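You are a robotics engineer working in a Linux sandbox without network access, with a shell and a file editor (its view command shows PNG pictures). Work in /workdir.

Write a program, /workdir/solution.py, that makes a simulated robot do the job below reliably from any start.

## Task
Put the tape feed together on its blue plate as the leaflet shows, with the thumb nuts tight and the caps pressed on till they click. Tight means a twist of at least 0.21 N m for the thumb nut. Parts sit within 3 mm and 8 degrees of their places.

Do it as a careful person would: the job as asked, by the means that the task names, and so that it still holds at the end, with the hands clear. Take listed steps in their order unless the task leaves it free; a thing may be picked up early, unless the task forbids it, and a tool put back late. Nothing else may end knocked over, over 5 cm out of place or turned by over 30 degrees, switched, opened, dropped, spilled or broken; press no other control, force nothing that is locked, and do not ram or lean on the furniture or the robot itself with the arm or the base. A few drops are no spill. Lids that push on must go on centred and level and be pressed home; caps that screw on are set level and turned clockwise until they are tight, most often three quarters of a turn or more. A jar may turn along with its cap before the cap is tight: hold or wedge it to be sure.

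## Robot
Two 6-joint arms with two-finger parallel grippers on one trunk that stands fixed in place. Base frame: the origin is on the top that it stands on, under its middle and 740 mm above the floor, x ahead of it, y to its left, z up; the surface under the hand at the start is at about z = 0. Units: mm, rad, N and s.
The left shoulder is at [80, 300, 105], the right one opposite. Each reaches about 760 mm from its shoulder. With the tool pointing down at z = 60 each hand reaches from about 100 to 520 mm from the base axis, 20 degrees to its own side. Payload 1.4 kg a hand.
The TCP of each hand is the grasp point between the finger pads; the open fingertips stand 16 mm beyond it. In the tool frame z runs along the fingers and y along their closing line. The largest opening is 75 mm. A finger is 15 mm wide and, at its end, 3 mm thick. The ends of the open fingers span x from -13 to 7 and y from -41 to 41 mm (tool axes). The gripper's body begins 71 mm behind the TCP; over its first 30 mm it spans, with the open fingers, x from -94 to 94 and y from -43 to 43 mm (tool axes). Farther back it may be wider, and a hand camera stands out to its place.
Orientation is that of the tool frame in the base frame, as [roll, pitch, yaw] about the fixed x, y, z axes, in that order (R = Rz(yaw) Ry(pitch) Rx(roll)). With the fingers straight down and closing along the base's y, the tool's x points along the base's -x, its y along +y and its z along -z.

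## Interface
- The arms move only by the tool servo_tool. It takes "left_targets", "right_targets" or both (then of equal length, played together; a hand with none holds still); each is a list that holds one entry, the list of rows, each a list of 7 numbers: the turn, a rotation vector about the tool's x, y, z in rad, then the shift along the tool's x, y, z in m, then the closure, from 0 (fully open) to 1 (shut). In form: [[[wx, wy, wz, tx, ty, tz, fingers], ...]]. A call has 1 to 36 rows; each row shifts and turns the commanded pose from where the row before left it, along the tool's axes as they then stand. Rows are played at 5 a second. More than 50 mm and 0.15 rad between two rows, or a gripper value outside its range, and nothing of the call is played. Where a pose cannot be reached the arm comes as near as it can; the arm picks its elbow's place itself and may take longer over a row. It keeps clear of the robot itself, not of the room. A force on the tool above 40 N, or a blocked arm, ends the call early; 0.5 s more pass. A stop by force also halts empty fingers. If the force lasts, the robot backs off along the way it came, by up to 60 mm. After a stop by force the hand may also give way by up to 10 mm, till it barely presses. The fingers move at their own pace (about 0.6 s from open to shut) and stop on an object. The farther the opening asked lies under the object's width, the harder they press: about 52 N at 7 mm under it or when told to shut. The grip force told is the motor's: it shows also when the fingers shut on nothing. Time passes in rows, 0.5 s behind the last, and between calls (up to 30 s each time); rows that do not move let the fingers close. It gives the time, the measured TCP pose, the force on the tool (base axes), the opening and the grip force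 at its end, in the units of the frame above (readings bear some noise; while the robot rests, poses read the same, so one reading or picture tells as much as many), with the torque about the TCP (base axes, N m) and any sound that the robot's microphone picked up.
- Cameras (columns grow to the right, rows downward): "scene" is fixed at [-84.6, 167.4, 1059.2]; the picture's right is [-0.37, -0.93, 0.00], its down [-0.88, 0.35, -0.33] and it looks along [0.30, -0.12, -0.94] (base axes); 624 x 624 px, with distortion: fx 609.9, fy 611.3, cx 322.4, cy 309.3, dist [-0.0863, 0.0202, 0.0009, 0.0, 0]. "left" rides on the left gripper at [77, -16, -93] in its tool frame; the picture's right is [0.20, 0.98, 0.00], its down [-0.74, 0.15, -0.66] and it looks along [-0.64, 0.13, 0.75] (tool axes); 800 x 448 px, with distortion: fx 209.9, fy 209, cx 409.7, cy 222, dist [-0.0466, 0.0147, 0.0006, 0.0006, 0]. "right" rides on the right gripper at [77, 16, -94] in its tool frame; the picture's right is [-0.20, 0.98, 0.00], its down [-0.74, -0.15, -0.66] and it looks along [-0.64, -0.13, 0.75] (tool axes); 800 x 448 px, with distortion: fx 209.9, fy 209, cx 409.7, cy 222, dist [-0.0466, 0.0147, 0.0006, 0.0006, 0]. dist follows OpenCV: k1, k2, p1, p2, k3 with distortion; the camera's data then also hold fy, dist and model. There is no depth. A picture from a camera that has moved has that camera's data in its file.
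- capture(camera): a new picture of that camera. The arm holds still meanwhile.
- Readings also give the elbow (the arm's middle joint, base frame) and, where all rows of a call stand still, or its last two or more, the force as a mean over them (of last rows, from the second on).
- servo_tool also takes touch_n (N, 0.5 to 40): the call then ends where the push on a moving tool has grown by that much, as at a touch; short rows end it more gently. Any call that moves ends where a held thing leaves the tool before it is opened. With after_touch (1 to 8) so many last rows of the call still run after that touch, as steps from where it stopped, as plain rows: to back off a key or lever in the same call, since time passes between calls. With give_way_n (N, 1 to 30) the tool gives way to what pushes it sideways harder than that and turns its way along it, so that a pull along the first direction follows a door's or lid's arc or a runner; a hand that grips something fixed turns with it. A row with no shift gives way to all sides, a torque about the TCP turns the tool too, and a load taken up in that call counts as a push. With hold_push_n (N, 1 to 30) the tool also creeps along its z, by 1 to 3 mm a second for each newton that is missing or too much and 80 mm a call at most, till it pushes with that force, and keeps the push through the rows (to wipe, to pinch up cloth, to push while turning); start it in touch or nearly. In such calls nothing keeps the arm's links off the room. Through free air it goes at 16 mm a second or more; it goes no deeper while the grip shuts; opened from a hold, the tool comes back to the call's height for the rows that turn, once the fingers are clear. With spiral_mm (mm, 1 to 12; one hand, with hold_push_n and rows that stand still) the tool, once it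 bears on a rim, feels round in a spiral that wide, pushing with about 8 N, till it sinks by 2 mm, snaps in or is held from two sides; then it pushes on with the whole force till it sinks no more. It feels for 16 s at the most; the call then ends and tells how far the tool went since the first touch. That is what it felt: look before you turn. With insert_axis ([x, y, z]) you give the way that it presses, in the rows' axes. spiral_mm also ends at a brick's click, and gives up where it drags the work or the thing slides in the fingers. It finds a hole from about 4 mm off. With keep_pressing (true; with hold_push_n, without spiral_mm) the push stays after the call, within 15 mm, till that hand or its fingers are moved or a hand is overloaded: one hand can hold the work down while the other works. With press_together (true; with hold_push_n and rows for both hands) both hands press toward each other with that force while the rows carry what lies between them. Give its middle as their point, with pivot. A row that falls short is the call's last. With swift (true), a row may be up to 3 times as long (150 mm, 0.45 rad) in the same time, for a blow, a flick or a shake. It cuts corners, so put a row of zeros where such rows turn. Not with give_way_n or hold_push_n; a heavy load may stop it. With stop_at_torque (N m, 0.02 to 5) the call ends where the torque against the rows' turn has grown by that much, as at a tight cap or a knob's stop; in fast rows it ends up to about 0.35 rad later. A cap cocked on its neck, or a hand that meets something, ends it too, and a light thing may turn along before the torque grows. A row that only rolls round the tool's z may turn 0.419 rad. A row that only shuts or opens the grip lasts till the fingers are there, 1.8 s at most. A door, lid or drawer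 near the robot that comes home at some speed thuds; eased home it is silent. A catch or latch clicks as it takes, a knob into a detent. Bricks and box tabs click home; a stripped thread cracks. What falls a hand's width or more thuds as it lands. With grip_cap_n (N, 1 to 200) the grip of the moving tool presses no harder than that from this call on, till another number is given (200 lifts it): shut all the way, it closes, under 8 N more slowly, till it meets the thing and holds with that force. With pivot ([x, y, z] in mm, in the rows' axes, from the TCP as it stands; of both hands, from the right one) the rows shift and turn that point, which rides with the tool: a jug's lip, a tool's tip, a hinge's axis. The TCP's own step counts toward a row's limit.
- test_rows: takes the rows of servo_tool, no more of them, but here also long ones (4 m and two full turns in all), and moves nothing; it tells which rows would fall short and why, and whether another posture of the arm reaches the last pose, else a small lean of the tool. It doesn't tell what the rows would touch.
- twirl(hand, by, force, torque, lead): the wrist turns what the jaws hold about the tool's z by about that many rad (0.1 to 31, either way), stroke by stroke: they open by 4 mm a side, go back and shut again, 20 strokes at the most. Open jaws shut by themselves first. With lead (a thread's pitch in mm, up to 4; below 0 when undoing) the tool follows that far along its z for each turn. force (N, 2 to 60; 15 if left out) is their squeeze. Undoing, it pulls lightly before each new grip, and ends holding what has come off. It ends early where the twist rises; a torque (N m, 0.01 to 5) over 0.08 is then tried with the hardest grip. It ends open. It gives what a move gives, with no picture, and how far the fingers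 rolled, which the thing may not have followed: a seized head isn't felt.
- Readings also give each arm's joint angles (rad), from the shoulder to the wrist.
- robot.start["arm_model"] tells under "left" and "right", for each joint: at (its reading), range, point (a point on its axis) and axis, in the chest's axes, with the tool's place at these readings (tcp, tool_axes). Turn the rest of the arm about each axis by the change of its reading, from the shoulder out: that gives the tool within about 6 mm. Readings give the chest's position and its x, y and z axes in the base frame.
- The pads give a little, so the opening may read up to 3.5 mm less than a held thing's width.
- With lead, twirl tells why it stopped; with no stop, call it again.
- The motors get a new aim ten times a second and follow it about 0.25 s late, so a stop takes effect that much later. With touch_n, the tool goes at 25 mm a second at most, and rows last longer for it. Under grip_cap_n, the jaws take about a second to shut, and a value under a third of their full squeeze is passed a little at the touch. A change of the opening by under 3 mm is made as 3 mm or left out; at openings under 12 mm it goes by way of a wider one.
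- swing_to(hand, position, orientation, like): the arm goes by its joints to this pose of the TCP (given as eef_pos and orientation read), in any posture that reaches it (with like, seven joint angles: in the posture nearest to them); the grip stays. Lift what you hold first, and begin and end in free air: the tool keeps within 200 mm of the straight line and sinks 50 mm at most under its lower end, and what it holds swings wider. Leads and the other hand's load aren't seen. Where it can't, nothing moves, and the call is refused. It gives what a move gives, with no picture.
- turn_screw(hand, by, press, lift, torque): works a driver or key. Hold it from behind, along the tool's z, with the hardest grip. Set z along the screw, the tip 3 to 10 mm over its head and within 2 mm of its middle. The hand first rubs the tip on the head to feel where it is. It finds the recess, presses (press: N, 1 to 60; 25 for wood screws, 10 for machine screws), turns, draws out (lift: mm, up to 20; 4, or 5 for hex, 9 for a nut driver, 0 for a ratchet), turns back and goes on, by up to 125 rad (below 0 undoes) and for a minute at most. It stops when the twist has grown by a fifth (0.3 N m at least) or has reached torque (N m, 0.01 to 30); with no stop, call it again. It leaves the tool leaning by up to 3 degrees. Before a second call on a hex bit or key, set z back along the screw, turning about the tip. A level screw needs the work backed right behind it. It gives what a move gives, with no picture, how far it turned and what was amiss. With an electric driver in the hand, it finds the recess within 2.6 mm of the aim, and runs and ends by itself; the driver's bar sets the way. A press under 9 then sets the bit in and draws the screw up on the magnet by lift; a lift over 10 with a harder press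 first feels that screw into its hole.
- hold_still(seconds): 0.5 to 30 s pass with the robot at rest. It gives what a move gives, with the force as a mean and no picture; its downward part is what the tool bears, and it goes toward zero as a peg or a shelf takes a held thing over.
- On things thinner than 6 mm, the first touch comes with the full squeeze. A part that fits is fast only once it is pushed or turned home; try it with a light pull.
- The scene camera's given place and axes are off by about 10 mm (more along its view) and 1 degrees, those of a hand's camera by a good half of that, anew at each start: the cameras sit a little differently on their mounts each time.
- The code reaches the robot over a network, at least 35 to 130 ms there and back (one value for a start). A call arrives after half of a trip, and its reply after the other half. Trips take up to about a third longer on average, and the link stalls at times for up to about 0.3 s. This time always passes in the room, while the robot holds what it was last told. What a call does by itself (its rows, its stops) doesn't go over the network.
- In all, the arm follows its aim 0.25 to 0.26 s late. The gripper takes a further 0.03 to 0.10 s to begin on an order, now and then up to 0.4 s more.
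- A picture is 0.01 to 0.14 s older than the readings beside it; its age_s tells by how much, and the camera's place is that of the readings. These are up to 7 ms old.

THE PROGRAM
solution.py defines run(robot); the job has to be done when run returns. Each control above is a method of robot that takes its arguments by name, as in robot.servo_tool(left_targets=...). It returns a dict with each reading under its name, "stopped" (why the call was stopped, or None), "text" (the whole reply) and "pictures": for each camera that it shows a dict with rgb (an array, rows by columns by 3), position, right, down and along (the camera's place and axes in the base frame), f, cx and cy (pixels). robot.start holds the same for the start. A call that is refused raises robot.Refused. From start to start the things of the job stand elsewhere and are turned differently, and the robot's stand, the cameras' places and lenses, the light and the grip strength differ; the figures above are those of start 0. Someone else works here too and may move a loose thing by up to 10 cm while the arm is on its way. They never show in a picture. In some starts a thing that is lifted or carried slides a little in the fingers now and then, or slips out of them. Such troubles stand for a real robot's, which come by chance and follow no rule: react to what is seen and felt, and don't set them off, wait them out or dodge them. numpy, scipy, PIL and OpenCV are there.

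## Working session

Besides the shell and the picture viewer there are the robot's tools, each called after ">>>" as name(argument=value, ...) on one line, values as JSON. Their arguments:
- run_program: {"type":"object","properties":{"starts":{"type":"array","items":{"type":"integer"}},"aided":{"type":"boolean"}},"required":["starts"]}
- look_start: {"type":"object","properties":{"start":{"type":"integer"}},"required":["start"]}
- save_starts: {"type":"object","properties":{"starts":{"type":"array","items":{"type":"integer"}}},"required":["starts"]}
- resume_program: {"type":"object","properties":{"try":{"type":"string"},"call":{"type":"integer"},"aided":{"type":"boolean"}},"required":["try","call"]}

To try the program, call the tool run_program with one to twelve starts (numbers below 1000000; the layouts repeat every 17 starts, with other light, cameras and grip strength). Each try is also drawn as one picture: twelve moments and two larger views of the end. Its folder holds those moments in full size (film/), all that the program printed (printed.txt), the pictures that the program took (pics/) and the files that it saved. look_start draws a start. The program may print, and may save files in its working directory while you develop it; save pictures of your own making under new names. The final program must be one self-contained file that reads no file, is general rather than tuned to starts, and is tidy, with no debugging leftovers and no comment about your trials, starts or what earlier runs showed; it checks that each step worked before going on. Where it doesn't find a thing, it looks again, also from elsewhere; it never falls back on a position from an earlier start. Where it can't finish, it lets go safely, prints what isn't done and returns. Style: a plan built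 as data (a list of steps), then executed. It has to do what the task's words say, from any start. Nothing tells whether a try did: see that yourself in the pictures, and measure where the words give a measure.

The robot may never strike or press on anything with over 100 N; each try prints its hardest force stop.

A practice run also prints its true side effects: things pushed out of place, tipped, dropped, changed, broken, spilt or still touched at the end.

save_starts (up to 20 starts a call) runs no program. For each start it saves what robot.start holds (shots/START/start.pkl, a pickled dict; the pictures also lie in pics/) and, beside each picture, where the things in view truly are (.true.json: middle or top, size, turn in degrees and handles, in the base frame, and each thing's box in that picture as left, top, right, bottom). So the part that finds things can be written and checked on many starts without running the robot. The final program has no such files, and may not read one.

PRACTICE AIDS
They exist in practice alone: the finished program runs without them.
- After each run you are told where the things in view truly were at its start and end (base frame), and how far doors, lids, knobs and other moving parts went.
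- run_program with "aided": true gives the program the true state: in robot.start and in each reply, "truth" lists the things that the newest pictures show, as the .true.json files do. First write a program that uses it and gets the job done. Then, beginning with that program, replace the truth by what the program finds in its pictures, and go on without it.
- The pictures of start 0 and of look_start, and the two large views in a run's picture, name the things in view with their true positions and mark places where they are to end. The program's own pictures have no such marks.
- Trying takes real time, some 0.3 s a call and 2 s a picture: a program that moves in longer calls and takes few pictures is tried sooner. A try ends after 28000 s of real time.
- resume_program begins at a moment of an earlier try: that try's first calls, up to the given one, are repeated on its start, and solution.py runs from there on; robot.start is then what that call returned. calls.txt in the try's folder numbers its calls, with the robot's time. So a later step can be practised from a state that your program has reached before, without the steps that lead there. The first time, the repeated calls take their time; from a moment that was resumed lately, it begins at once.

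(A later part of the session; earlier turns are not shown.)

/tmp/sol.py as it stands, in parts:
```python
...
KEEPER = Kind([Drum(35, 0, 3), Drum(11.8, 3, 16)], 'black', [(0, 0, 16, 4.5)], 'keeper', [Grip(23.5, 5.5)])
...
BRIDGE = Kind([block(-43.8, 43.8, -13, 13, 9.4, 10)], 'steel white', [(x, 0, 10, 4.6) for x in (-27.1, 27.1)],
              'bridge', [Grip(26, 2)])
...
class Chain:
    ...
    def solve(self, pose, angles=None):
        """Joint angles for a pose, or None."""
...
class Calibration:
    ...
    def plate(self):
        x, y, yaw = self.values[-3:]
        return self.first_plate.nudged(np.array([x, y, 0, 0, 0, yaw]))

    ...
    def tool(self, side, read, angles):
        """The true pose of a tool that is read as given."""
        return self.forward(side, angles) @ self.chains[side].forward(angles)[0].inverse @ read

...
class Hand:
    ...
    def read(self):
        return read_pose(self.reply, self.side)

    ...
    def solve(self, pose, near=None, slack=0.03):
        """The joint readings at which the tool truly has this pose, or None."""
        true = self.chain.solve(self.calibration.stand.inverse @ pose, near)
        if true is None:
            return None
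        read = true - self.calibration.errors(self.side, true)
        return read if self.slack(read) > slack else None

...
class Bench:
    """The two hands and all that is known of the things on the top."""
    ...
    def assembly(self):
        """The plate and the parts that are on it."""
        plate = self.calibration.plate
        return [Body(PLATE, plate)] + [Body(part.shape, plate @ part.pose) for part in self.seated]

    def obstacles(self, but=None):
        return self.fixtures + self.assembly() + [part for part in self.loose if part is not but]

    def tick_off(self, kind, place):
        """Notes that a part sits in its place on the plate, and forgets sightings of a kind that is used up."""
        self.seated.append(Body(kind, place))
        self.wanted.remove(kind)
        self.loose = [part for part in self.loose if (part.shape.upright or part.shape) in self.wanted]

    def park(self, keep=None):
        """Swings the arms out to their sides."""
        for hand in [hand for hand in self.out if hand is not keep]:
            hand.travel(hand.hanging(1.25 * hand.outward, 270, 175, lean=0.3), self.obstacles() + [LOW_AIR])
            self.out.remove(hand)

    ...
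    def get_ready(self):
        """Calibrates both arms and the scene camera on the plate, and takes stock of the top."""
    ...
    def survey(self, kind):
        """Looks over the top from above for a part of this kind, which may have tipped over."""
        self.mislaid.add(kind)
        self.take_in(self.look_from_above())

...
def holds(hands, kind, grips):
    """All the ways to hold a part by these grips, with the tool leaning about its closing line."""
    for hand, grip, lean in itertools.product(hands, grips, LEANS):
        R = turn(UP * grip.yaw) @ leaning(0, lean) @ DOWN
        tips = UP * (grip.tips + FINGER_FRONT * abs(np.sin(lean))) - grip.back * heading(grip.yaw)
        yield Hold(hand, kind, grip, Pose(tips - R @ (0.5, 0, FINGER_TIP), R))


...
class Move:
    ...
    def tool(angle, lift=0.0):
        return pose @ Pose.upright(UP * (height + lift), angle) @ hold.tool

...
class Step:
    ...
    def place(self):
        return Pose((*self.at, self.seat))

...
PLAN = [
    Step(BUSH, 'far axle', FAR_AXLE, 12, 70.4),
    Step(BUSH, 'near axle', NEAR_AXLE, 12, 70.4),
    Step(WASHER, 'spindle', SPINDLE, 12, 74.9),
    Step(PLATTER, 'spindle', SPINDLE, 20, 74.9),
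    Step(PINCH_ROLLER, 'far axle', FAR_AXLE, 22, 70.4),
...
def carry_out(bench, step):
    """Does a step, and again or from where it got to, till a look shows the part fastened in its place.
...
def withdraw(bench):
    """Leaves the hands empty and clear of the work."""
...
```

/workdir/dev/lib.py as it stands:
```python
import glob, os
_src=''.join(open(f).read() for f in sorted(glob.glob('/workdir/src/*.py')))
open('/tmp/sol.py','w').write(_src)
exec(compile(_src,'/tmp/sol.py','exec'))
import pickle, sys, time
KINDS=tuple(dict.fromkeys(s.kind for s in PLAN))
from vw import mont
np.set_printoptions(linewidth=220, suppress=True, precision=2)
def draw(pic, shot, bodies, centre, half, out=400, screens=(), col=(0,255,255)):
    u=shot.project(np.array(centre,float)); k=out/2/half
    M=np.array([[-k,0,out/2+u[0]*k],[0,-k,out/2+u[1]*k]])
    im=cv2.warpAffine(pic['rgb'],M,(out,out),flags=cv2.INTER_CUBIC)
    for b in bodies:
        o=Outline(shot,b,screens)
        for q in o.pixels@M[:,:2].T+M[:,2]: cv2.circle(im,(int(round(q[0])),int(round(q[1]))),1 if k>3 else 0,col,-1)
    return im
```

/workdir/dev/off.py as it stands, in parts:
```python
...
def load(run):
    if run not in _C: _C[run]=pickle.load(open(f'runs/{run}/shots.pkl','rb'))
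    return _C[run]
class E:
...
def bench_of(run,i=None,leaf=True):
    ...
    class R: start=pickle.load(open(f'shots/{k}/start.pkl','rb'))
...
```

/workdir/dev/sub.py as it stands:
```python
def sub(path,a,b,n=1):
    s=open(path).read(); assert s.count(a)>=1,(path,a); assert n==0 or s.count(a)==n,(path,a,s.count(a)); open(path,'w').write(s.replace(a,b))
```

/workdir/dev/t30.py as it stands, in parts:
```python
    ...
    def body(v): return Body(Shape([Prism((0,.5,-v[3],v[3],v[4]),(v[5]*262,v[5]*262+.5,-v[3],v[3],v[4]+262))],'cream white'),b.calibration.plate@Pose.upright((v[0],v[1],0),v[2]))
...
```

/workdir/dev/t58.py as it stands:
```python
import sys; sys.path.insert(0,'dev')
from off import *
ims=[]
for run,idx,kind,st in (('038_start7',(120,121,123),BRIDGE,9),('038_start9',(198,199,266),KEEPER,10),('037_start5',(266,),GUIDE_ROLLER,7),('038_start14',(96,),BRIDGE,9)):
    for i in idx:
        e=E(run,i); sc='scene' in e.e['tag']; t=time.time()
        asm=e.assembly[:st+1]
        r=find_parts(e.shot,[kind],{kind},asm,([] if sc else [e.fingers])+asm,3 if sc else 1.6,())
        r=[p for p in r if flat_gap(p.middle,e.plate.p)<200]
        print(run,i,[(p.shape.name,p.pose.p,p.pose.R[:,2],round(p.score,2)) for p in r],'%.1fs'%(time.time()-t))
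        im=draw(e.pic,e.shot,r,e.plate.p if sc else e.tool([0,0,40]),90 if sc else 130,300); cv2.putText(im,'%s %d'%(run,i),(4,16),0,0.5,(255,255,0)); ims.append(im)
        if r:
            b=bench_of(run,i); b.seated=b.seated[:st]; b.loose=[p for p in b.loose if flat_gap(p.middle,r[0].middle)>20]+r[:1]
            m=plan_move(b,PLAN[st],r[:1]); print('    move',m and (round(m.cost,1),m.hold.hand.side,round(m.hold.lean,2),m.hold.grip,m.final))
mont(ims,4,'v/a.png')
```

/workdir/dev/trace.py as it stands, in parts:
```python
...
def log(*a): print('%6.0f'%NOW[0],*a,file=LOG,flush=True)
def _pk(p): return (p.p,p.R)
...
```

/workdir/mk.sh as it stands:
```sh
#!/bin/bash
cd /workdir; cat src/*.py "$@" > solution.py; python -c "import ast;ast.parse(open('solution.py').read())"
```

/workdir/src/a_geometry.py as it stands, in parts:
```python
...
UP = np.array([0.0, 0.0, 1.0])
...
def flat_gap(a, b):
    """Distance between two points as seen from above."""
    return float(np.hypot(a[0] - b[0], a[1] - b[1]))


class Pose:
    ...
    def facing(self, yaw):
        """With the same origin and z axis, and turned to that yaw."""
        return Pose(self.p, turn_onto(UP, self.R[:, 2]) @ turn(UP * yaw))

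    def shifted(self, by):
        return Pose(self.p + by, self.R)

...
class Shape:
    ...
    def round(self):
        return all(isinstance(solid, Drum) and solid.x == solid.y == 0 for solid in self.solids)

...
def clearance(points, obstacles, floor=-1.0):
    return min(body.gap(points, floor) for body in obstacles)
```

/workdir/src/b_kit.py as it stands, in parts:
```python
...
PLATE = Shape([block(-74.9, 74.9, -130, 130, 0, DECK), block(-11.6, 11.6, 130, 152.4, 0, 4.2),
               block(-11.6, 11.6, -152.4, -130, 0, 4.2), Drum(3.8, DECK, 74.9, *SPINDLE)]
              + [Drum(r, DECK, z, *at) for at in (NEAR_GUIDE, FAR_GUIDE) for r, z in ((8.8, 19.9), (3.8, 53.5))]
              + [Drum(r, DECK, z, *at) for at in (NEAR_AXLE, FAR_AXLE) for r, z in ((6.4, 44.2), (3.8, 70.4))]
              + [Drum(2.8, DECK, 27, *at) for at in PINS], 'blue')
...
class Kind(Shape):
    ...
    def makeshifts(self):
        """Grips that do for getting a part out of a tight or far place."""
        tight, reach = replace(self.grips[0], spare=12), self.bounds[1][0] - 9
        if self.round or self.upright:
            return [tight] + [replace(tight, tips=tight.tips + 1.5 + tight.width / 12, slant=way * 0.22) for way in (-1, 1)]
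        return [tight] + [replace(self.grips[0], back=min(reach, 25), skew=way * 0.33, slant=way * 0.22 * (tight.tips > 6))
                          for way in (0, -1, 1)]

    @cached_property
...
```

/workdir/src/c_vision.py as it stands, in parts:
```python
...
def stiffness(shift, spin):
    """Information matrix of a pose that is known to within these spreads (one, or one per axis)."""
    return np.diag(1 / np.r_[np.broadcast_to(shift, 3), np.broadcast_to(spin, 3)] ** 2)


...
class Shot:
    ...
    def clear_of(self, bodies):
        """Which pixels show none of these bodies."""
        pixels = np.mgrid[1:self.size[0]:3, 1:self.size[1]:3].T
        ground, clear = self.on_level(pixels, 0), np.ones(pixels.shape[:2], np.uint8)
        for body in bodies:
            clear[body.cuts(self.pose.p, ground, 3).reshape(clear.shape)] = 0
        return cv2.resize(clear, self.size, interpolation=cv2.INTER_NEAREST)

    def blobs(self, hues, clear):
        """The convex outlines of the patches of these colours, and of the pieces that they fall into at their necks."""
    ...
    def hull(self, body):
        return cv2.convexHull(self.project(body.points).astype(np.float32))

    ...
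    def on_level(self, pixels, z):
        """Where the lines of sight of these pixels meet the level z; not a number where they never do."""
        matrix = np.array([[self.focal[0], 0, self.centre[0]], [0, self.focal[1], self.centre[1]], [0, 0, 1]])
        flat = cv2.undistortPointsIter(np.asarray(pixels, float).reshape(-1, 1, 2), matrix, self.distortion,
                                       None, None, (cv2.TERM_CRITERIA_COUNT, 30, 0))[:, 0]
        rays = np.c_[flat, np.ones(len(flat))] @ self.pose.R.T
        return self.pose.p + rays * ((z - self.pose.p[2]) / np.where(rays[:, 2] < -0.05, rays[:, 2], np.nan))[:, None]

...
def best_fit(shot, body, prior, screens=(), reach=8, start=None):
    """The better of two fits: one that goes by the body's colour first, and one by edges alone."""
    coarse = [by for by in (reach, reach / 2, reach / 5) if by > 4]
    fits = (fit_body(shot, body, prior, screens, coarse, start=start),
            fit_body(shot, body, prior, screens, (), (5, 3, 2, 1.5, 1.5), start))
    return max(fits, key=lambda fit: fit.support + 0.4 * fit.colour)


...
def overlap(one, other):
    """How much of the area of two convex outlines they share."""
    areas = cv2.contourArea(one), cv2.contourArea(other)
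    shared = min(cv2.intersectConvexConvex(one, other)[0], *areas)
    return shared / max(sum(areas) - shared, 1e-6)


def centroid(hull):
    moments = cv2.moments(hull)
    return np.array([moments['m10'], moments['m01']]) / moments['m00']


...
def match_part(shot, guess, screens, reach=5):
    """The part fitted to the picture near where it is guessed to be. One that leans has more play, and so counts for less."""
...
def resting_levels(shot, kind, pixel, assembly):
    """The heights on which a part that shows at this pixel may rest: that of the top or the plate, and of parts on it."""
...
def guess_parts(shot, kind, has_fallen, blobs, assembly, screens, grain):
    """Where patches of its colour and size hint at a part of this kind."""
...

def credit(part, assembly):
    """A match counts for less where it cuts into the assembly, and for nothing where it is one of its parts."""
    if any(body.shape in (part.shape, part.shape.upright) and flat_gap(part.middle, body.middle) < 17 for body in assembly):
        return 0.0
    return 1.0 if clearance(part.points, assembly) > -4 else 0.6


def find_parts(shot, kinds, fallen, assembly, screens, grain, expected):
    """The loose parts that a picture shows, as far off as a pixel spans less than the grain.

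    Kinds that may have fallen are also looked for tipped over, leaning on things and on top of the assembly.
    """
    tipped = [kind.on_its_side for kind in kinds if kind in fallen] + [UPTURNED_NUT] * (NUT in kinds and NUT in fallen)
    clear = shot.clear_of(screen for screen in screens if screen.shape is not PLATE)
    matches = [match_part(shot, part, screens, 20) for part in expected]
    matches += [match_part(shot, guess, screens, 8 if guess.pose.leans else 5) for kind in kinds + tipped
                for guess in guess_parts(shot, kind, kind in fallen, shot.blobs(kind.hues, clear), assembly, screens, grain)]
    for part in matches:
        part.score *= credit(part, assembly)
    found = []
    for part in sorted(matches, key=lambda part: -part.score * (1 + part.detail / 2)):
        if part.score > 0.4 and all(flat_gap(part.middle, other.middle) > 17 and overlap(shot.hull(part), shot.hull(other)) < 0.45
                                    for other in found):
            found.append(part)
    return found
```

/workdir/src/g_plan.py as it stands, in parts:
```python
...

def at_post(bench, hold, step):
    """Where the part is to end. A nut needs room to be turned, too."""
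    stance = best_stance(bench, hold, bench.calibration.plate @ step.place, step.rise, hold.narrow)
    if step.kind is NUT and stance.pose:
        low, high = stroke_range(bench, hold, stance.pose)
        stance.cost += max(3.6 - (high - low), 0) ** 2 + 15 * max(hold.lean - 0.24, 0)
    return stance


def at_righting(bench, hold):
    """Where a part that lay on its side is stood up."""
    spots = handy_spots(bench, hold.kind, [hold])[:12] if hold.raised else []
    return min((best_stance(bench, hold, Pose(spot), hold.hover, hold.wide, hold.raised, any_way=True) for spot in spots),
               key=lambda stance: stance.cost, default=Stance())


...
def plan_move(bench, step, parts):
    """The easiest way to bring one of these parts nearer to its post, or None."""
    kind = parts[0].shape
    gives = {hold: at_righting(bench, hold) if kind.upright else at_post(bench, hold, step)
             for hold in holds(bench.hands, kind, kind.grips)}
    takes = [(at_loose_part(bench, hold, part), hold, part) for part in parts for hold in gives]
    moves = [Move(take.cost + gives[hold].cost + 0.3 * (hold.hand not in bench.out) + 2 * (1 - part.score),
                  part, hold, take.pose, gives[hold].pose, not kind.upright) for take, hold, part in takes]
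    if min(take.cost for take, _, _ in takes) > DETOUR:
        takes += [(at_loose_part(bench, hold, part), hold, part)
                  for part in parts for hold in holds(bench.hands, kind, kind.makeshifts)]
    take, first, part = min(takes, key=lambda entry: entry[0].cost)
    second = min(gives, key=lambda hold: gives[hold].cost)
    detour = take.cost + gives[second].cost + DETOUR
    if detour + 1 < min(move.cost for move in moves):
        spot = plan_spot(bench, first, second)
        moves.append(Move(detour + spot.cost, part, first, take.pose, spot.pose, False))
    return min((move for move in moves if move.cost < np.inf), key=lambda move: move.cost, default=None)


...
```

View /workdir/v/a.png

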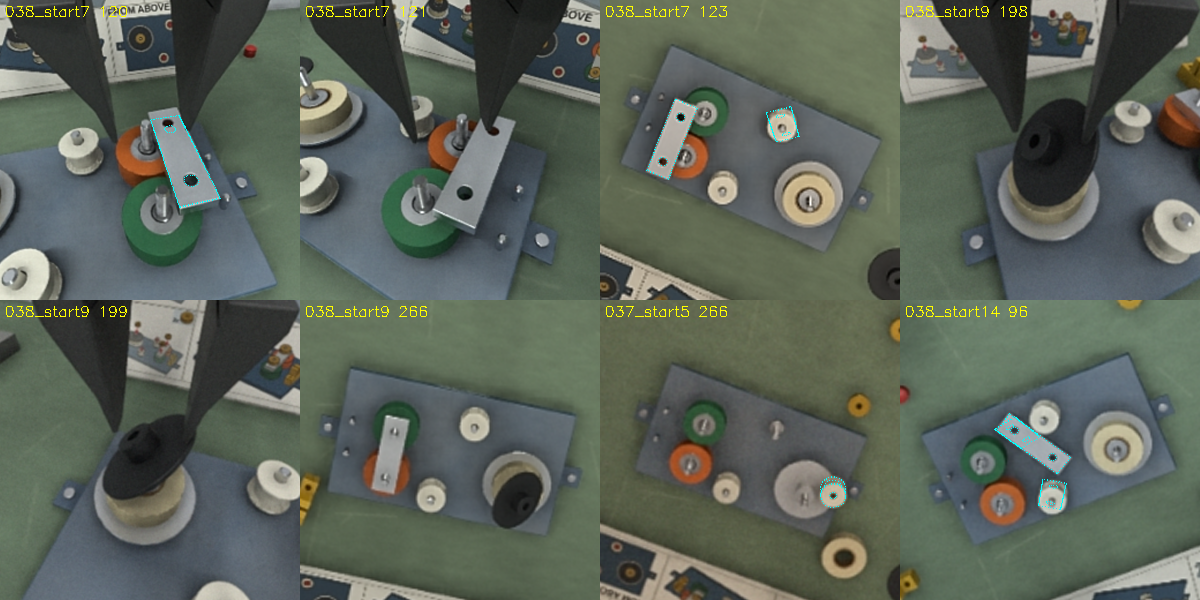

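```bash
cd /workdir && cat > dev/t59.py <<'E'
import sys; sys.path.insert(0,'dev')
from off import *
for run,i in (('038_start7',123),('038_start14',96)):
    e=E(run,i); asm=e.assembly[:10]
    part=find_parts(e.shot,[BRIDGE],{BRIDGE},asm,asm,3,())[0]
    b=bench_of(run,i); b.seated=b.seated[:9]; b.loose=[p for p in b.loose if flat_gap(p.middle,part.middle)>20]+[part]
    g=BRIDGE.grips[0]; print(run,[(p.shape.name,p.pose.p,round(p.score,2)) for p in b.loose if flat_gap(p.middle,part.middle)<120])
    for back in (-34,-25,-12,0,12,25,34):
      row=[]
      for spare,tips in ((24,2),(12,2),(8,2),(8,5)):
        grip=replace(g,back=back,spare=spare,tips=tips); best=[]
        for hold in holds(b.hands,BRIDGE,[grip]):
          for yaw in (0,np.pi):
            pose=part.pose.facing(part.pose.yaw+yaw)@grip.twist; tool=pose@hold.tool
            ok=hold.hand.solve(tool) is not None and hold.hand.solve(tool.shifted(UP*hold.hover)) is not None
            swept=np.vstack([tool(hold.hand.hull(hold.wide))+UP*up for up in np.linspace(0,hold.hover,4)])
            if ok: best.append((round(float(clearance(swept,b.obstacles(part),swept[:,2].min()+2)),1),hold.hand.side[0],round(float(hold.lean),2)))
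        row.append(max(best,default=None))
      print('  ',back,row)
run,i='038_start9',266
e=E(run,i); asm=e.assembly[:11]; clear=e.shot.clear_of(asm[1:])
for blob in e.shot.blobs('black',clear):
    m=e.shot.on_level(centroid(blob),50)[0]
    if flat_gap(m,e.plate.p)<150:
        print(m,cv2.contourArea(blob),resting_levels(e.shot,KEEPER,centroid(blob),asm))
        for g in guess_parts(e.shot,KEEPER,True,[blob],asm,asm,3):
            p=match_part(e.shot,g,asm,8); f=best_fit(e.shot,g,stiffness([15,15,5],[.2,.2,.2]),asm,8); print(g.pose.p,g.pose.R[:,2],'->',p.pose.p,p.pose.R[:,2],round(p.score,2),credit(p,asm),round(f.support,2),round(f.colour,2),round(f.share,2))
E
python dev/t59.py
```

```text
038_start7 [('bridge', array([368.05, -17.98,  44.63]), 0.91)]
   -34 [(3.7, 'r', 0.24), (1.9, 'r', 0.24), (2.5, 'r', 0.24), (2.6, 'r', 0.24)]
   -25 [(0.8, 'r', 0.7), (-2.2, 'r', 0.7), (-2.9, 'r', 0.12), (-2.9, 'r', 0.12)]
   -12 [(0.8, 'r', 0.7), (-2.2, 'r', 0.7), (-2.7, 'r', 0.7), (-2.7, 'r', 0.7)]
   0 [(8.1, 'r', 0.6), (7.3, 'r', 0.6), (7.5, 'r', 0.7), (9.1, 'r', 0.7)]
   12 [(9.2, 'r', 0.24), (8.3, 'r', 0.24), (8.6, 'r', 0.24), (10.2, 'r', 0.24)]
   25 [(2.8, 'r', 0.0), (2.2, 'r', 0.0), (2.2, 'r', 0.0), (2.2, 'r', 0.0)]
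   34 [(-0.1, 'r', 0.0), (-1.0, 'r', 0.0), (-0.8, 'r', 0.0), (-0.8, 'r', 0.0)]
038_start14 [('bridge', array([ 344.23, -195.12,   12.69]), 0.95)]
   -34 [(2.0, 'r', 0.48), (2.9, 'r', 0.6), (3.8, 'r', 0.48), (4.9, 'r', 0.6)]
   -25 [(2.5, 'r', 0.36), (4.0, 'r', 0.36), (5.0, 'r', 0.36), (5.9, 'r', 0.36)]
   -12 [(-0.3, 'r', 0.0), (0.2, 'r', 0.2), (1.3, 'r', 0.0), (3.0, 'r', 0.0)]
   0 [(-2.8, 'r', 0.2), (-0.3, 'r', 0.0), (0.7, 'r', 0.2), (0.3, 'r', 0.0)]
   12 [(-5.1, 'r', 0.2), (-0.3, 'r', 0.0), (-0.3, 'r', 0.0), (0.2, 'r', 0.12)]
   25 [(-7.7, 'r', 0.0), (-3.6, 'r', 0.2), (-1.7, 'r', 0.2), (-1.7, 'r', 0.2)]
   34 [(-7.7, 'r', 0.0), (-3.4, 'r', 0.6), (-1.5, 'r', 0.7), (-1.4, 'r', 0.6)]
[371.33 -28.77  50.  ] 39.0 {12.0, 22, 54, 44}
[392.23  98.48  50.  ] 673.5 {20, 22, 42, 12.0, 44}
[420.39  91.75  50.  ] 92.0 {20, 22, 42, 12.0, 44}
```

```bash
cd /workdir && python - <<'E'
import sys; sys.path.insert(0,'dev')
from sub import sub
s=open('src/c_vision.py').read()
a=s.index('def credit('); b=s.index('def find_parts(')
s=s[:a]+'''def credit(shot, part, assembly):
    """A match counts for less where it cuts into the assembly, and for nothing where it only shows one of its parts."""
    alike = [body for body in assembly if set(body.shape.hues.split()) & set(part.shape.hues.split())]
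    if any(overlap(shot.hull(part), shot.hull(body)) > 0.6 for body in alike):
        return 0.0
    return 1.0 if clearance(part.points, assembly) > -4 else 0.6


'''+s[b:]
open('src/c_vision.py','w').write(s)
sub('src/c_vision.py',"""    clear = shot.clear_of(screen for screen in screens if screen.shape is not PLATE)
""","""    covers = [screen for screen in screens if screen.shape is not PLATE]
    clear = shot.clear_of(covers)
""")
sub('src/c_vision.py',"shot.blobs(kind.hues, clear), assembly, screens, grain)]","shot.blobs(kind.hues, clear), assembly, covers, grain)]")
sub('src/c_vision.py',"""    for part in matches:
        part.score *= credit(part, assembly)
""","""    matches = [replace(part, score=part.score * credit(shot, part, assembly)) for part in matches if part.score > 0.4]
""")
sub('src/g_plan.py',"""def at_post(bench, hold, step):""","""def at_post(bench, hold, step, but=None):""")
sub('src/g_plan.py',"""step.rise, hold.narrow)
""","""step.rise, hold.narrow, but=but)
""")
sub('src/g_plan.py',"""    kind = parts[0].shape
    gives = {hold: at_righting(bench, hold) if kind.upright else at_post(bench, hold, step)
""","""    kind, post = parts[0].shape, bench.calibration.plate(step.place.p)
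    nearest = min(parts, key=lambda part: flat_gap(part.middle, post))
    gives = {hold: at_righting(bench, hold) if kind.upright else at_post(bench, hold, step, nearest)
""")
sub('src/b_kit.py',"""        return [tight] + [replace(self.grips[0], back=min(reach, 25), skew=way * 0.33, slant=way * 0.22 * (tight.tips > 6))
                          for way in (0, -1, 1)]
""","""        return ([replace(tight, back=back * reach) for back in (0, -0.7, -0.35, 0.35, 0.7)]
                + [replace(self.grips[0], back=min(reach, 25), skew=way * 0.33, slant=way * 0.22 * (tight.tips > 6))
                   for way in (0, -1, 1)])
""")
sub('dev/t59.py',"credit(p,asm)","credit(e.shot,p,asm)"); sub('dev/t59.py',"[blob],asm,asm,3)","[blob],asm,asm[1:],3)")
E
python dev/t58.py; python dev/t59.py | tail -32
```

```text
038_start7 120 [('bridge', array([367.89, -17.72,  41.37]), array([ 0.12, -0.02,  0.99]), 0.63)] 3.1s
    move (np.float64(5.6), 'right', 0.7, Grip(width=26, tips=2, yaw=0.0, back=0.0, skew=0.0, slant=0.0, spare=24.0), True)
038_start7 121 [] 2.0s
038_start7 123 [('bridge', array([368.05, -17.98,  44.63]), array([-0., -0.,  1.]), 0.91)] 4.1s
    move (np.float64(3.8), 'right', 0.6, Grip(width=26, tips=2, yaw=0.0, back=0.0, skew=0.0, slant=0.0, spare=24.0), True)
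038_start9 198 [] 2.1s
038_start9 199 [] 0.8s
038_start9 266 [('keeper', array([390.11,  98.32,  55.96]), array([0.07, 0.65, 0.76]), 0.85)] 2.2s
    move (np.float64(3.1), 'left', 0.36, Grip(width=23.5, tips=5.5, yaw=0.0, back=0.0, skew=0.0, slant=0.0, spare=24.0), True)
037_start5 266 [('guide roller', array([361.4 , 145.6 ,  11.99]), array([-0.,  0.,  1.]), 0.61)] 3.2s
    move (np.float64(7.3), 'left', 0.6, Grip(width=32, tips=1, yaw=0.0, back=0.0, skew=0.0, slant=0.0, spare=24.0), True)
038_start14 96 [('bridge', array([ 344.23, -195.12,   12.69]), array([-0., -0.,  1.]), 0.95), ('bridge', array([ 309.42, -201.48,   43.96]), array([0.78, 0.19, 0.6 ]), 0.44)] 4.5s
    move (np.float64(7.1), 'right', 0.36, Grip(width=26, tips=2, yaw=0.0, back=np.float64(-24.359999999999996), skew=0.0, slant=0.0, spare=12), False)
038_start7 [('bridge', array([368.05, -17.98,  44.63]), 0.91)]
   -34 [(3.7, 'r', 0.24), (1.9, 'r', 0.24), (2.5, 'r', 0.24), (2.6, 'r', 0.24)]
   -25 [(0.8, 'r', 0.7), (-2.2, 'r', 0.7), (-2.9, 'r', 0.12), (-2.9, 'r', 0.12)]
   -12 [(0.8, 'r', 0.7), (-2.2, 'r', 0.7), (-2.7, 'r', 0.7), (-2.7, 'r', 0.7)]
   0 [(8.1, 'r', 0.6), (7.3, 'r', 0.6), (7.5, 'r', 0.7), (9.1, 'r', 0.7)]
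   12 [(9.2, 'r', 0.24), (8.3, 'r', 0.24), (8.6, 'r', 0.24), (10.2, 'r', 0.24)]
   25 [(2.8, 'r', 0.0), (2.2, 'r', 0.0), (2.2, 'r', 0.0), (2.2, 'r', 0.0)]
   34 [(-0.1, 'r', 0.0), (-1.0, 'r', 0.0), (-0.8, 'r', 0.0), (-0.8, 'r', 0.0)]
038_start14 [('bridge', array([ 344.23, -195.12,   12.69]), 0.95)]
   -34 [(2.0, 'r', 0.48), (2.9, 'r', 0.6), (3.8, 'r', 0.48), (4.9, 'r', 0.6)]
   -25 [(2.5, 'r', 0.36), (4.0, 'r', 0.36), (5.0, 'r', 0.36), (5.9, 'r', 0.36)]
   -12 [(-0.3, 'r', 0.0), (0.2, 'r', 0.2), (1.3, 'r', 0.0), (3.0, 'r', 0.0)]
   0 [(-2.8, 'r', 0.2), (-0.3, 'r', 0.0), (0.7, 'r', 0.2), (0.3, 'r', 0.0)]
   12 [(-5.1, 'r', 0.2), (-0.3, 'r', 0.0), (-0.3, 'r', 0.0), (0.2, 'r', 0.12)]
   25 [(-7.7, 'r', 0.0), (-3.6, 'r', 0.2), (-1.7, 'r', 0.2), (-1.7, 'r', 0.2)]
   34 [(-7.7, 'r', 0.0), (-3.4, 'r', 0.6), (-1.5, 'r', 0.7), (-1.4, 'r', 0.6)]
[371.33 -28.77  50.  ] 39.0 {12.0, 22, 54, 44}
[392.23  98.48  50.  ] 673.5 {20, 22, 42, 12.0, 44}
[394.96  99.13  42.  ] [0. 0. 1.] -> [393.39  95.72  42.04] [-0. -0.  1.] 0.17 1.0 0.97 1.0 0.8
[386.77  96.59  63.15] [0.   0.61 0.8 ] -> [387.02  97.47  63.95] [0.07 0.66 0.75] 0.84 1.0 0.95 1.0 1.0
[383.45  95.07  71.41] [0.   0.84 0.54] -> [384.13  96.78  71.35] [0.08 0.66 0.75] 0.85 1.0 0.96 1.0 1.0
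[384.15  96.92  71.37] [-0.6  -0.6   0.54] -> [384.78  98.28  71.53] [-0.52 -0.77  0.38] 0.61 1.0 0.69 1.0 1.0
[386.3   96.71  63.17] [0.43 0.43 0.8 ] -> [386.91  97.49  64.13] [0.08 0.65 0.75] 0.85 1.0 0.96 1.0 1.0
[390.8   97.99  52.34] [0.21 0.21 0.96] -> [390.88  98.44  54.09] [0.07 0.65 0.76] 0.84 1.0 0.96 1.0 0.91
[394.19  98.95  44.  ] [0. 0. 1.] -> [392.76  95.52  44.04] [-0. -0.  1.] 0.16 1.0 0.97 1.0 0.81
[386.    96.41  65.15] [0.   0.61 0.8 ] -> [386.31  97.31  65.76] [0.08 0.66 0.75] 0.84 1.0 0.95 1.0 1.0
[382.68  94.88  73.41] [0.   0.84 0.54] -> [383.44  96.61  73.11] [0.08 0.66 0.75] 0.85 1.0 0.97 1.0 1.0
[383.37  96.74  73.37] [-0.6  -0.6   0.54] -> [384.03  98.13  73.41] [-0.52 -0.76  0.38] 0.6 1.0 0.68 1.0 1.0
[385.53  96.53  65.17] [0.43 0.43 0.8 ] -> [386.22  97.32  65.91] [0.08 0.65 0.75] 0.85 1.0 0.96 1.0 1.0
[390.03  97.8   54.34] [0.21 0.21 0.96] -> [390.11  98.32  55.96] [0.07 0.65 0.76] 0.85 1.0 0.97 1.0 0.91
[420.39  91.75  50.  ] 92.0 {20, 22, 42, 12.0, 44}
```

```bash
cd /workdir && ls dev | tr '\n' ' '; grep -l "resum" dev/*.py; ls runs | tail -60 | tr '\n' ' '; for f in dev/res*.py; do echo "--- $f"; cat $f; done
```

```text
ba.py base.py cal.pkl chaos.py dg.py e1.py e2.py e3.py e4.py e5.py e6.py e7.py ef.py exp.py fing.pkl fing2.py kin.py layouts.pkl lib.py mc.py off.py p1.py p10.py p2.py p3.py p4.py p5.py p6.py p7.py p8.py p9.py parts.py st.sh sub.py sv.py t1.py t10.py t11.py t12.py t13.py t14.py t15.py t16.py t17.py t18.py t19.py t2.py t20.py t21.py t22.py t23.py t24.py t25.py t26.py t27.py t28.py t29.py t3.py t30.py t31.py t32.py t33.py t34.py t35.py t36.py t4.py t40.py t41.py t42.py t43.py t44.py t45.py t46.py t47.py t48.py t49.py t5.py t50.py t51.py t52.py t53.py t54.py t55.py t56.py t57.py t58.py t59.py t6.py t7.py t8.py t9.py tq.sh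 trace.py vw.py 029_start26 029_start28 029_start29 029_start30 029_start32 029_start33 031_start29 031_start33 031_start34 031_start35 031_start36 031_start37 031_start38 031_start39 032_start38 033_start29 033_start60 033_start61 033_start62 033_start63 033_start64 033_start65 033_start66 033_start67 033_start68 033_start69 033_start70 035_start29 036_start104 036_start114 036_start68 036_start70 036_start71 036_start72 036_start73 036_start74 037_start0 037_start1 037_start3 037_start4 037_start5 037_start6 038_start10 038_start11 038_start13 038_start14 038_start15 038_start7 038_start8 038_start9 039_start75 039_start76 039_start77 039_start78 039_start79 039_start80 039_start81 039_start82 039_start83 039_start84 --- dev/res*.pycat: 'dev/res*.py': No such file or directory
```

```bash
cd /workdir && for f in dev/e6.py dev/e7.py; do echo "--- $f"; cat $f; done; for r in 038_start7 038_start9 038_start14 038_start13 037_start5 038_start11; do echo $r; grep -n "DROP" runs/$r/log.txt | tail -1; done; head -5 runs/038_start9/calls.txt
```

```text
--- dev/e6.py

def run(robot):
    import pickle
    np.set_printoptions(linewidth=220, suppress=True, precision=1)
    f=open('log.txt','w')
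    bench=Bench(robot); c=pickle.load(open('/workdir/runs/023_start8/cal.pkl','rb')); bench.calibration.values=c['values']
    hand=bench.hands[0]
    def show(tag):
        q=hand.chain.solve(hand.command,hand.angles)
        print(tag,'q',hand.angles.round(2).tolist(),'dq mrad',((hand.angles-q)*1000).round(),'lag',hand.read.p-hand.command.p,'F',hand.reading('force'),'T',hand.reading('wrist_torque'),[l[:90] for l in hand.reply['text'].split('\n') if 'reach' in l or 'stopped' in l],file=f,flush=True)
    hold=[h for h in holds([hand],NUT) if abs(h.lean-0.24)<0.01][0]
    P=Pose.upright(hand.base+450*heading(0.0)+UP*62,0.0)
    def tool(a): return P@Pose.upright((0,0,0),a)@hold.tool
    hand.play([hand.as_read(tool(0))]); show('arrive')
    hand.play([],rest=5); show('rest')
    def sweep(a,b,stride,**o): hand.play([hand.as_read(tool(x)) for x in np.linspace(a,b,int(abs(b-a)/stride)+2)[1:]],**o)
    sweep(0,-1.2,0.13); show('low')
    hand.play([],rest=5); show('rest')
    sweep(-1.2,1.2,0.26,swift=True); show('high swift')
    hand.play([],rest=1); show('rest1')
    hand.play([],rest=5); show('rest5')
    sweep(1.2,-1.2,0.13); show('low')
    sweep(-1.2,1.2,0.13); show('high slow')
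    hand.play([],rest=5); show('rest5')
    for a,b in ((1.2,0.4),(0.4,-0.4),(-0.4,-1.2),(-1.2,-0.4),(-0.4,0.4),(0.4,1.2)):
        sweep(a,b,0.13); show('to %.1f'%b)
--- dev/e7.py

# experiment: lay parts on their sides, then find and right them
def lay_down(bench,kind):
    part=min(bench.sightings(kind),key=lambda p:abs(p.pose.p[0]-300)); grip=kind.grips[-1]; best=None
    for hold in holds(bench.hands,kind,[grip]):
        if min(abs(hold.lean-0.7),abs(hold.lean-0.57))>0.01: continue
        R=turn(heading(grip.yaw+np.pi/2)*(1.27 if hold.lean>0.65 else -1.27)); tw=Pose(-UP*(kind.points@R[2]).min(),R)
        take=at_loose_part(bench,hold,part)
        if take.cost==np.inf: continue
        give=min((best_stance(bench,hold,Pose(s),hold.hover,hold.wide,tw,any_way=True) for s in handy_spots(bench,REEL,[hold])[:12]),key=lambda s:s.cost)
        if best is None or take.cost+give.cost<best.cost: best=Move(take.cost+give.cost,part,hold,take.pose,give.pose,False)
    log('lay',_fmt(best)); hold=best.hold; hand=hold.hand
    pick_up(bench,best); pose=best.target
    bench.send(hand, pose.shifted(UP*hold.hover)@hand.load.pose.inverse); hand.settle(pose.shifted(UP*12)@hand.load.pose.inverse,2.5)
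    lower(hand,pose,4); let_go(hold,hold.hover); TAG[0]+=':laid'; hand.look(); TAG[0]=TAG[0][:-5]
def _run(robot):
    bench=Bench(robot,[s.kind for s in PLAN]); bench.get_ready()
    for n in (11,12,11):
        step=PLAN[n]; kind=step.kind; TAG[0]=str(n); log('STEP',n,step)
        try:
            lay_down(bench,kind); hidden=bench.sightings(kind); bench.survey(kind)
            SHOTS.append(dict(SHOTS[-1],pic=robot.capture(camera='scene')['pictures']['scene'],cam=_pk(bench.scene_pose),tag='%d:scene'%n,loose=[(b.shape.name,*_pk(b.pose),b.score) for b in bench.loose]))
            for _ in range(5):
                parts=[p for p in bench.loose if kind in (p.shape,p.shape.upright) and all(flat_gap(p.pose.p,h.pose.p)>20 for h in hidden)]
                log('parts',_fmt(parts))
                if not parts: break
                move=allowed_move(bench,step,parts[:1])
                try:
                    pick_up(bench,move)
                    if move.final:
                        held=move.hold.as_held(); set_down(bench,held,plan_spot(bench,held,held).pose); break
                    set_down(bench,move.hold,move.target)
                except Mishap as m: recover(bench,move.hold,move.source)
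        except Exception: log(traceback.format_exc())
    bench.park()
038_start7
651:   836    DROP bridge at [355.1   4.5 110.3] row 15
038_start9
884:  1327    DROP keeper at [380.  100.  112.4] row 9
038_start14
482:   584    DROP bridge at [ 364.5 -251.7  104.9] row 12
038_start13
777:   993    DROP thumb nut at [291.3  65.5  93.6] row 2
037_start5
487:   639    DROP guide roller at [327.   71.8  88.8] row 4
038_start11
631:   880    DROP thumb nut at [374.    1.7 110.2] row 13
1 4.8 s servo_tool
2 7.4 s servo_tool
3 7.4 s capture
4 12.4 s servo_tool
5 12.5 s capture
```

>>> save_starts(starts=[7,9,14,13,5,11])

```text
shots/7: start.pkl, pics/000_scene.true.json, pics/000_right.true.json, pics/000_left.true.json
shots/9: start.pkl, pics/000_scene.true.json, pics/000_right.true.json, pics/000_left.true.json
shots/14: start.pkl, pics/000_scene.true.json, pics/000_right.true.json, pics/000_left.true.json
shots/13: start.pkl, pics/000_scene.true.json, pics/000_right.true.json, pics/000_left.true.json
shots/5: start.pkl, pics/000_scene.true.json, pics/000_right.true.json, pics/000_left.true.json
shots/11: start.pkl, pics/000_scene.true.json, pics/000_right.true.json, pics/000_left.true.json
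```

```bash
cd /workdir && for r in 038_start7 038_start9 038_start14 038_start13 037_start5 038_start11; do echo $r $(grep servo_tool runs/$r/calls.txt | tail -1) "|" $(grep FAILED runs/$r/log.txt); done
cat > dev/resume.py <<'E'

# experiment: go on from the end of a failed try
CASES=eval(open('/workdir/dev/cases.txt').read())
def _run(robot):
    now=robot.hold_still(seconds=0.5)
    k,first,last,_=min(CASES,key=lambda c:abs(c[3]-now['time_s']))
    class R: start=pickle.load(open(f'/workdir/shots/{k}/start.pkl','rb'))
    bench=Bench(R,[s.kind for s in PLAN]); bench.robot=robot
    for hand in bench.hands: hand.robot=robot; hand.reply=now; hand.command=hand.read
    for s in PLAN[:first]: bench.tick_off(s.kind,s.place)
    bench.get_ready(); bench.survey(PLAN[first].kind)
    try:
        for s in PLAN[first:last+1]: carry_out(bench,s)
        print('done')
    except Mishap as m:
        print('FAILED',m); log('FAILED',m); bench.park()
        SHOTS.append(dict(SHOTS[-1],pic=bench.robot.capture(camera='scene')['pictures']['scene'],cam=_pk(bench.scene.pose),tag=TAG[0]+':scene'))
    withdraw(bench)
E
for r in 038_start13 038_start11; do echo; grep -n "STEP\|DROP\|allowed_move\|!!" runs/$r/log.txt | tail -22 | cut -c1-210; done
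```

```text
038_start7 661 851.7 s servo_tool | 852 FAILED bridge on the axles no bridge was found within reach
038_start9 1094 1712.3 s servo_tool | 1712 FAILED keeper on the spindle no keeper was found within reach
038_start14 459 596.8 s servo_tool | 597 FAILED bridge on the axles no bridge was found within reach
038_start13 1192 1985.9 s servo_tool | 1980 FAILED thumb nut on the spindle the thumb nut is not home
037_start5 873 1638.4 s servo_tool | 1634 FAILED guide roller on the near guide post the guide roller could not be picked up
038_start11 1278 2329.3 s servo_tool | 2324 FAILED thumb nut on the near axle the thumb nut is not home

635:   756    allowed_move -> cost 1.8 left lean 0.36 grip(23.5,0) from [459.6 108.7  12.5] yaw -0.44 score 0.81 to [388.1  84.   43. ] yaw -0.58 final True
653:   790 STEP 11 tape guide on the pins
654:   796    allowed_move -> cost 3.0 right lean 0.36 grip(56.4,0) from [ 219.1 -288.5    1.7] yaw -2.80 score 0.87 to [ 364.1 -112.4   12. ] yaw -0.04 final True
672:   827 STEP 12 cap on the far guide post
673:   827    allowed_move -> cost 0.9 right lean 0.24 grip(17.7,0) from [ 471.6 -338.1    0.3] yaw -0.09 score 1.00 to [414.3  -9.4  45. ] yaw 0.69 final True
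682:   845    DROP cap at [ 482.3 -304.7   84.2] row 0
683:   845    thread_on !! Slip('the cap slipped out of the fingers')
703:   863    allowed_move -> cost 1.4 right lean 0.24 grip(17.7,0) from [ 300.1 -238.2    2.1] yaw 0.25 score 0.99 to [414.2  -9.6  45. ] yaw 0.42 final True
726:   900 STEP 13 cap on the near guide post
727:   900    allowed_move -> cost 0.8 right lean 0.12 grip(17.7,0) from [ 514.9 -372.1    2.4] yaw -0.16 score 0.88 to [322.   24.7  45. ] yaw 0.89 final True
730:   907    pick_up !! Mishap('the cap is not where it was seen before')
733:   908    allowed_move -> cost 3.3 right lean 0.70 grip(17.7,0,LYING) from [ 514.7 -366.9    0.5] yaw 2.56 score 0.86 to [ 340.  -200.     6.2] yaw 2.13 final False
744:   936    allowed_move -> cost 0.6 right lean 0.12 grip(17.7,0) from [ 340. -200.    0.] yaw 0.34 score 1.00 to [322.   24.7  45. ] yaw 0.89 final True
767:   968 STEP 14 thumb nut on the spindle
768:   977    allowed_move -> cost 1.0 left lean 0.12 grip(27.5,0) from [218.1  78.9  -0.1] yaw -0.95 score 0.91 to [388.3  84.3  58.7] yaw -0.85 final True
777:   993    DROP thumb nut at [291.3  65.5  93.6] row 2
778:   993    thread_on !! Slip('the thumb nut slipped out of the fingers')
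802:  1010    allowed_move -> cost 1.4 left lean 0.12 grip(27.5,0) from [265.9  26.6   2.5] yaw -0.38 score 0.88 to [388.2  84.3  58.7] yaw -0.31 final True
822:  1050    screw_down !! Mishap('the fingers did not shut on the thumb nut as they should')
974:  1356    screw_down !! Mishap('the thumb nut does not get tight')
1127:  1664    screw_down !! Mishap('the thumb nut does not get tight')
1284:  1974    screw_down !! Mishap('the thumb nut does not get tight')

528:   678    allowed_move -> cost 1.5 left lean 0.24 grip(23.5,0) from [340.5  75.1  13.3] yaw -0.69 score 0.85 to [375.7   1.7  43. ] yaw -1.03 final True
546:   712 STEP 11 tape guide on the pins
547:   719    allowed_move -> cost 7.5 right lean 0.70 grip(18,0) from [ 596.6 -347.4    1.3] yaw 1.01 score 0.89 to [215. -50.   0.] yaw 1.57 final False
558:   758    allowed_move -> cost 1.6 right lean 0.00 grip(56.4,0) from [215. -50.   0.] yaw -1.57 score 1.00 to [ 359.4 -195.8   12. ] yaw 3.14 final True
576:   792 STEP 12 cap on the far guide post
577:   792    allowed_move -> cost 0.5 right lean 0.00 grip(17.7,0) from [ 330.1 -329.1    1. ] yaw -0.11 score 0.99 to [405.6 -91.2  45. ] yaw 1.08 final True
598:   826 STEP 13 cap on the near guide post
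599:   826    allowed_move -> cost 0.6 right lean 0.00 grip(17.7,0) from [ 481.8 -321.1    1.5] yaw -0.86 score 1.00 to [312.2 -60.4  45. ] yaw 0.76 final True
621:   863 STEP 14 thumb nut on the spindle
622:   863    allowed_move -> cost 1.0 right lean 0.24 grip(27.5,0) from [ 282.8 -266.    -0.5] yaw 0.15 score 0.93 to [376.    1.9  58.7] yaw 0.76 final True
631:   880    DROP thumb nut at [374.    1.7 110.2] row 13
632:   880    thread_on !! Slip('the thumb nut slipped out of the fingers')
655:   895    allowed_move -> cost 1.4 right lean 0.24 grip(27.5,0) from [ 353.4 -267.1   -0. ] yaw 0.11 score 0.98 to [376.1   1.8  58.7] yaw 0.49 final True
770:  1109 STEP 15 thumb nut on the far axle
771:  1109    allowed_move -> cost 0.2 right lean 0.00 grip(27.5,0) from [ 191.4 -433.1    1. ] yaw -0.79 score 0.91 to [ 387.4 -145.4   54.6] yaw 0.44 final True
860:  1296 STEP 16 thumb nut on the near axle
861:  1296    allowed_move -> cost 1.7 right lean 0.00 grip(27.5,0) from [389.1 -72.4  15. ] yaw -0.73 score 0.88 to [ 332.9 -145.    54.6] yaw 0.52 final True
881:  1340    screw_down !! Mishap('the fingers did not shut on the thumb nut as they should')
1024:  1659    screw_down !! Mishap('the thumb nut does not get tight')
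1040:  1674    take_on_post !! Mishap('the fingers did not shut on the thumb nut as they should')
1181:  1992    screw_down !! Mishap('the thumb nut does not get tight')
1321:  2317    screw_down !! Mishap('the thumb nut does not get tight')
```

```bash
cd /workdir && python - <<'E'
cases=[]
for r,k,st,t in (('038_start7',7,9,851),('038_start9',9,10,1332),('038_start14',14,9,596),('038_start13',13,14,998),('037_start5',5,7,644),('038_start11',11,16,1294)):
    L=[l.split() for l in open(f'runs/{r}/calls.txt') if 'servo_tool' in l]
    c=next(l for l in L if float(l[1])>=t); print(r,c); cases.append((k,st,st,float(c[1])))
open('dev/cases.txt','w').write(repr(cases))
E
./mk.sh dev/trace.py dev/resume.py
```

```text
038_start7 ['661', '851.7', 's', 'servo_tool']
038_start9 ['945', '1335.1', 's', 'servo_tool']
038_start14 ['459', '596.8', 's', 'servo_tool']
038_start13 ['775', '999.9', 's', 'servo_tool']
037_start5 ['467', '644.6', 's', 'servo_tool']
038_start11 ['886', '1295.6', 's', 'servo_tool']
```

>>> resume_program(try="038_start7", call=661)

```text
start 7: the program ran to its end; ended at 995 s after 85 calls; force stops 0; side effects: none; picture: runs/042_start7/film.png
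truly, at the start (base frame, mm): brake washer middle [199.0, 203.0, 4.0], turned 107.0 degrees; reel platter middle [197.0, 330.0, 12.0], turned 50.0 degrees; small tape reel middle [489.0, 149.0, 10.0], turned 84.0 degrees; keeper disc middle [433.0, 291.0, 8.0], turned 88.0 degrees; roller bush middle [241.0, 118.0, 5.0], turned -8.0 degrees; roller bush middle [292.0, -246.0, 5.0], turned -106.0 degrees; drive roller middle [215.0, 36.0, 11.0], turned -90.0 degrees; pinch roller middle [252.0, -89.0, 11.0], turned 134.0 degrees; roller bridge middle [423.0, -203.0, 5.0], turned -37.0 degrees; guide roller middle [480.0, -23.0, 12.0], turned -84.0 degrees; guide roller middle [440.0, -360.0, 12.0], turned 154.0 degrees; tape guide middle [145.0, -158.0, 20.0], turned -13.0 degrees; thumb nut middle [340.0, 344.0, 8.0], turned 110.0 degrees; thumb nut middle [174.0, -79.0, 8.0], turned -3.0 degrees; thumb nut middle [143.0, 46.0, 8.0], turned -131.0 degrees; post cap middle [358.0, -220.0, 8.0], turned 111.0 degrees
truly, at the end (base frame, mm): reel platter middle [380.0, 150.0, 32.0], turned -37.0 degrees; small tape reel middle [380.0, 150.0, 33.0], turned 66.0 degrees; keeper disc middle [433.0, 291.0, 8.0], turned 88.0 degrees; drive roller middle [338.0, 5.0, 33.0], turned -141.0 degrees; pinch roller middle [392.0, 3.0, 33.0], turned 57.0 degrees; roller bridge middle [364.0, 5.0, 50.0], turned -90.0 degrees; guide roller middle [317.0, 87.0, 32.0], turned -59.0 degrees; guide roller middle [410.0, 58.0, 32.0], turned -150.0 degrees; tape guide middle [140.0, -154.0, 20.0], turned -27.0 degrees; thumb nut middle [340.0, 344.0, 8.0], turned 110.0 degrees; thumb nut middle [174.0, -79.0, 8.0], turned -3.0 degrees; thumb nut middle [143.0, 47.0, 8.0], turned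 -130.0 degrees; post cap middle [358.0, -220.0, 8.0], turned 111.0 degrees; post cap middle [573.0, -190.0, 8.0], turned 92.0 degrees; long partition middle [229.0, 535.0, 17.0], turned -90.0 degrees; white mailer left inner wall middle [110.0, -551.0, 2.0], turned to 0.0 degrees (shut 90.0, open 0.0)
truly, parts that move: white mailer left inner wall turns from 90 (shut) to 0 (open) degrees: 0 at the start, 0 to 0 on the way, 0 at the end
done
```

>>> resume_program(try="038_start9", call=945)

```text
start 9: the program ran to its end; ended at 1468 s after 78 calls; force stops 0; side effects: none; picture: runs/043_start9/film.png
truly, at the start (base frame, mm): brake washer middle [232.0, 31.0, 4.0], turned 136.0 degrees; reel platter middle [132.0, 76.0, 12.0], turned 15.0 degrees; small tape reel middle [328.0, 271.0, 10.0], turned 118.0 degrees; keeper disc middle [474.0, 284.0, 8.0], turned -136.0 degrees; roller bush middle [558.0, -252.0, 5.0], turned 154.0 degrees; roller bush middle [221.0, -110.0, 5.0], turned 71.0 degrees; drive roller middle [166.0, -250.0, 11.0], turned -112.0 degrees; pinch roller middle [442.0, -195.0, 11.0], turned 89.0 degrees; roller bridge middle [498.0, 116.0, 5.0], turned -7.0 degrees; guide roller middle [174.0, -40.0, 12.0], turned -23.0 degrees; guide roller middle [449.0, -275.0, 12.0], turned 56.0 degrees; tape guide middle [455.0, -139.0, 20.0], turned 82.0 degrees; thumb nut middle [230.0, 313.0, 8.0], turned 138.0 degrees; thumb nut middle [370.0, -191.0, 8.0], turned 74.0 degrees; thumb nut middle [340.0, -263.0, 8.0], turned -44.0 degrees; post cap middle [143.0, -166.0, 8.0], turned 8.0 degrees
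truly, at the end (base frame, mm): reel platter middle [380.0, 101.0, 32.0], turned 39.0 degrees; keeper disc middle [380.0, 100.0, 51.0], turned -96.0 degrees; drive roller middle [337.0, -46.0, 33.0], turned -109.0 degrees; pinch roller middle [392.0, -47.0, 33.0], turned -82.0 degrees; roller bridge middle [365.0, -47.0, 50.0], turned 90.0 degrees; guide roller middle [317.0, 38.0, 32.0], turned 19.0 degrees; guide roller middle [410.0, 8.0, 32.0], turned 108.0 degrees; tape guide middle [455.0, -135.0, 20.0], turned 79.0 degrees; thumb nut middle [230.0, 313.0, 8.0], turned 138.0 degrees; thumb nut middle [370.0, -191.0, 8.0], turned 74.0 degrees; thumb nut middle [340.0, -263.0, 8.0], turned -44.0 degrees; post cap middle [143.0, -166.0, 8.0], turned 8.0 degrees; post cap middle [251.0, -205.0, 8.0], turned 94.0 degrees; white mailer left inner wall middle [110.0, -601.0, 2.0], turned to 0.0 degrees (shut 90.0, open 0.0); purple sample box middle [235.0, -575.0, 9.0], turned 0.0 degrees; white mailer left wall top middle [110.0, -635.0, 2.0], turned to 0.0 degrees (shut 90.0, open 0.0)
truly, parts that move: white mailer left inner wall turns from 90 (shut) to 0 (open) degrees: 0 at the start, 0 to 0 on the way, 0 at the end; white mailer left wall top turns from 90 (shut) to 0 (open) degrees: 0 at the start, 0 to 0 on the way, 0 at the end
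done
```

>>> resume_program(try="038_start14", call=459)

```text
start 14: the program ran to its end; ended at 759 s after 106 calls; force stops 0; side effects: none; picture: runs/044_start14/film.png
truly, at the start (base frame, mm): brake washer middle [179.0, 49.0, 4.0], turned -68.0 degrees; reel platter middle [371.0, 77.0, 12.0], turned 44.0 degrees; small tape reel middle [470.0, -189.0, 10.0], turned -136.0 degrees; keeper disc middle [540.0, 109.0, 8.0], turned -17.0 degrees; roller bush middle [538.0, -523.0, 5.0], turned 42.0 degrees; roller bush middle [249.0, -458.0, 5.0], turned 97.0 degrees; drive roller middle [189.0, -415.0, 11.0], turned -3.0 degrees; pinch roller middle [356.0, -456.0, 11.0], turned -105.0 degrees; roller bridge middle [229.0, -156.0, 5.0], turned -24.0 degrees; guide roller middle [491.0, -351.0, 12.0], turned -26.0 degrees; guide roller middle [359.0, -360.0, 12.0], turned -141.0 degrees; tape guide middle [455.0, -422.0, 20.0], turned 6.0 degrees; thumb nut middle [495.0, -23.0, 8.0], turned -102.0 degrees; thumb nut middle [230.0, -24.0, 8.0], turned -126.0 degrees; thumb nut middle [130.0, -160.0, 8.0], turned -123.0 degrees; post cap middle [238.0, -311.0, 8.0], turned -98.0 degrees
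truly, at the end (base frame, mm): reel platter middle [380.0, -100.0, 32.0], turned 9.0 degrees; small tape reel middle [380.0, -100.0, 33.0], turned -119.0 degrees; keeper disc middle [540.0, 109.0, 8.0], turned -17.0 degrees; drive roller middle [338.0, -247.0, 33.0], turned 71.0 degrees; pinch roller middle [392.0, -247.0, 33.0], turned -83.0 degrees; roller bridge middle [366.0, -246.0, 50.0], turned 90.0 degrees; guide roller middle [317.0, -162.0, 32.0], turned 9.0 degrees; guide roller middle [409.0, -192.0, 32.0], turned -20.0 degrees; tape guide middle [455.0, -422.0, 20.0], turned 6.0 degrees; thumb nut middle [495.0, -23.0, 8.0], turned -102.0 degrees; thumb nut middle [230.0, -24.0, 8.0], turned -126.0 degrees; thumb nut middle [130.0, -160.0, 8.0], turned -123.0 degrees; post cap middle [238.0, -311.0, 8.0], turned -98.0 degrees; post cap middle [599.0, -422.0, 8.0], turned 150.0 degrees; trade case middle [365.0, 540.0, 13.0], turned -90.0 degrees; purple sample box middle [235.0, -775.0, 9.0], turned 0.0 degrees
done
```

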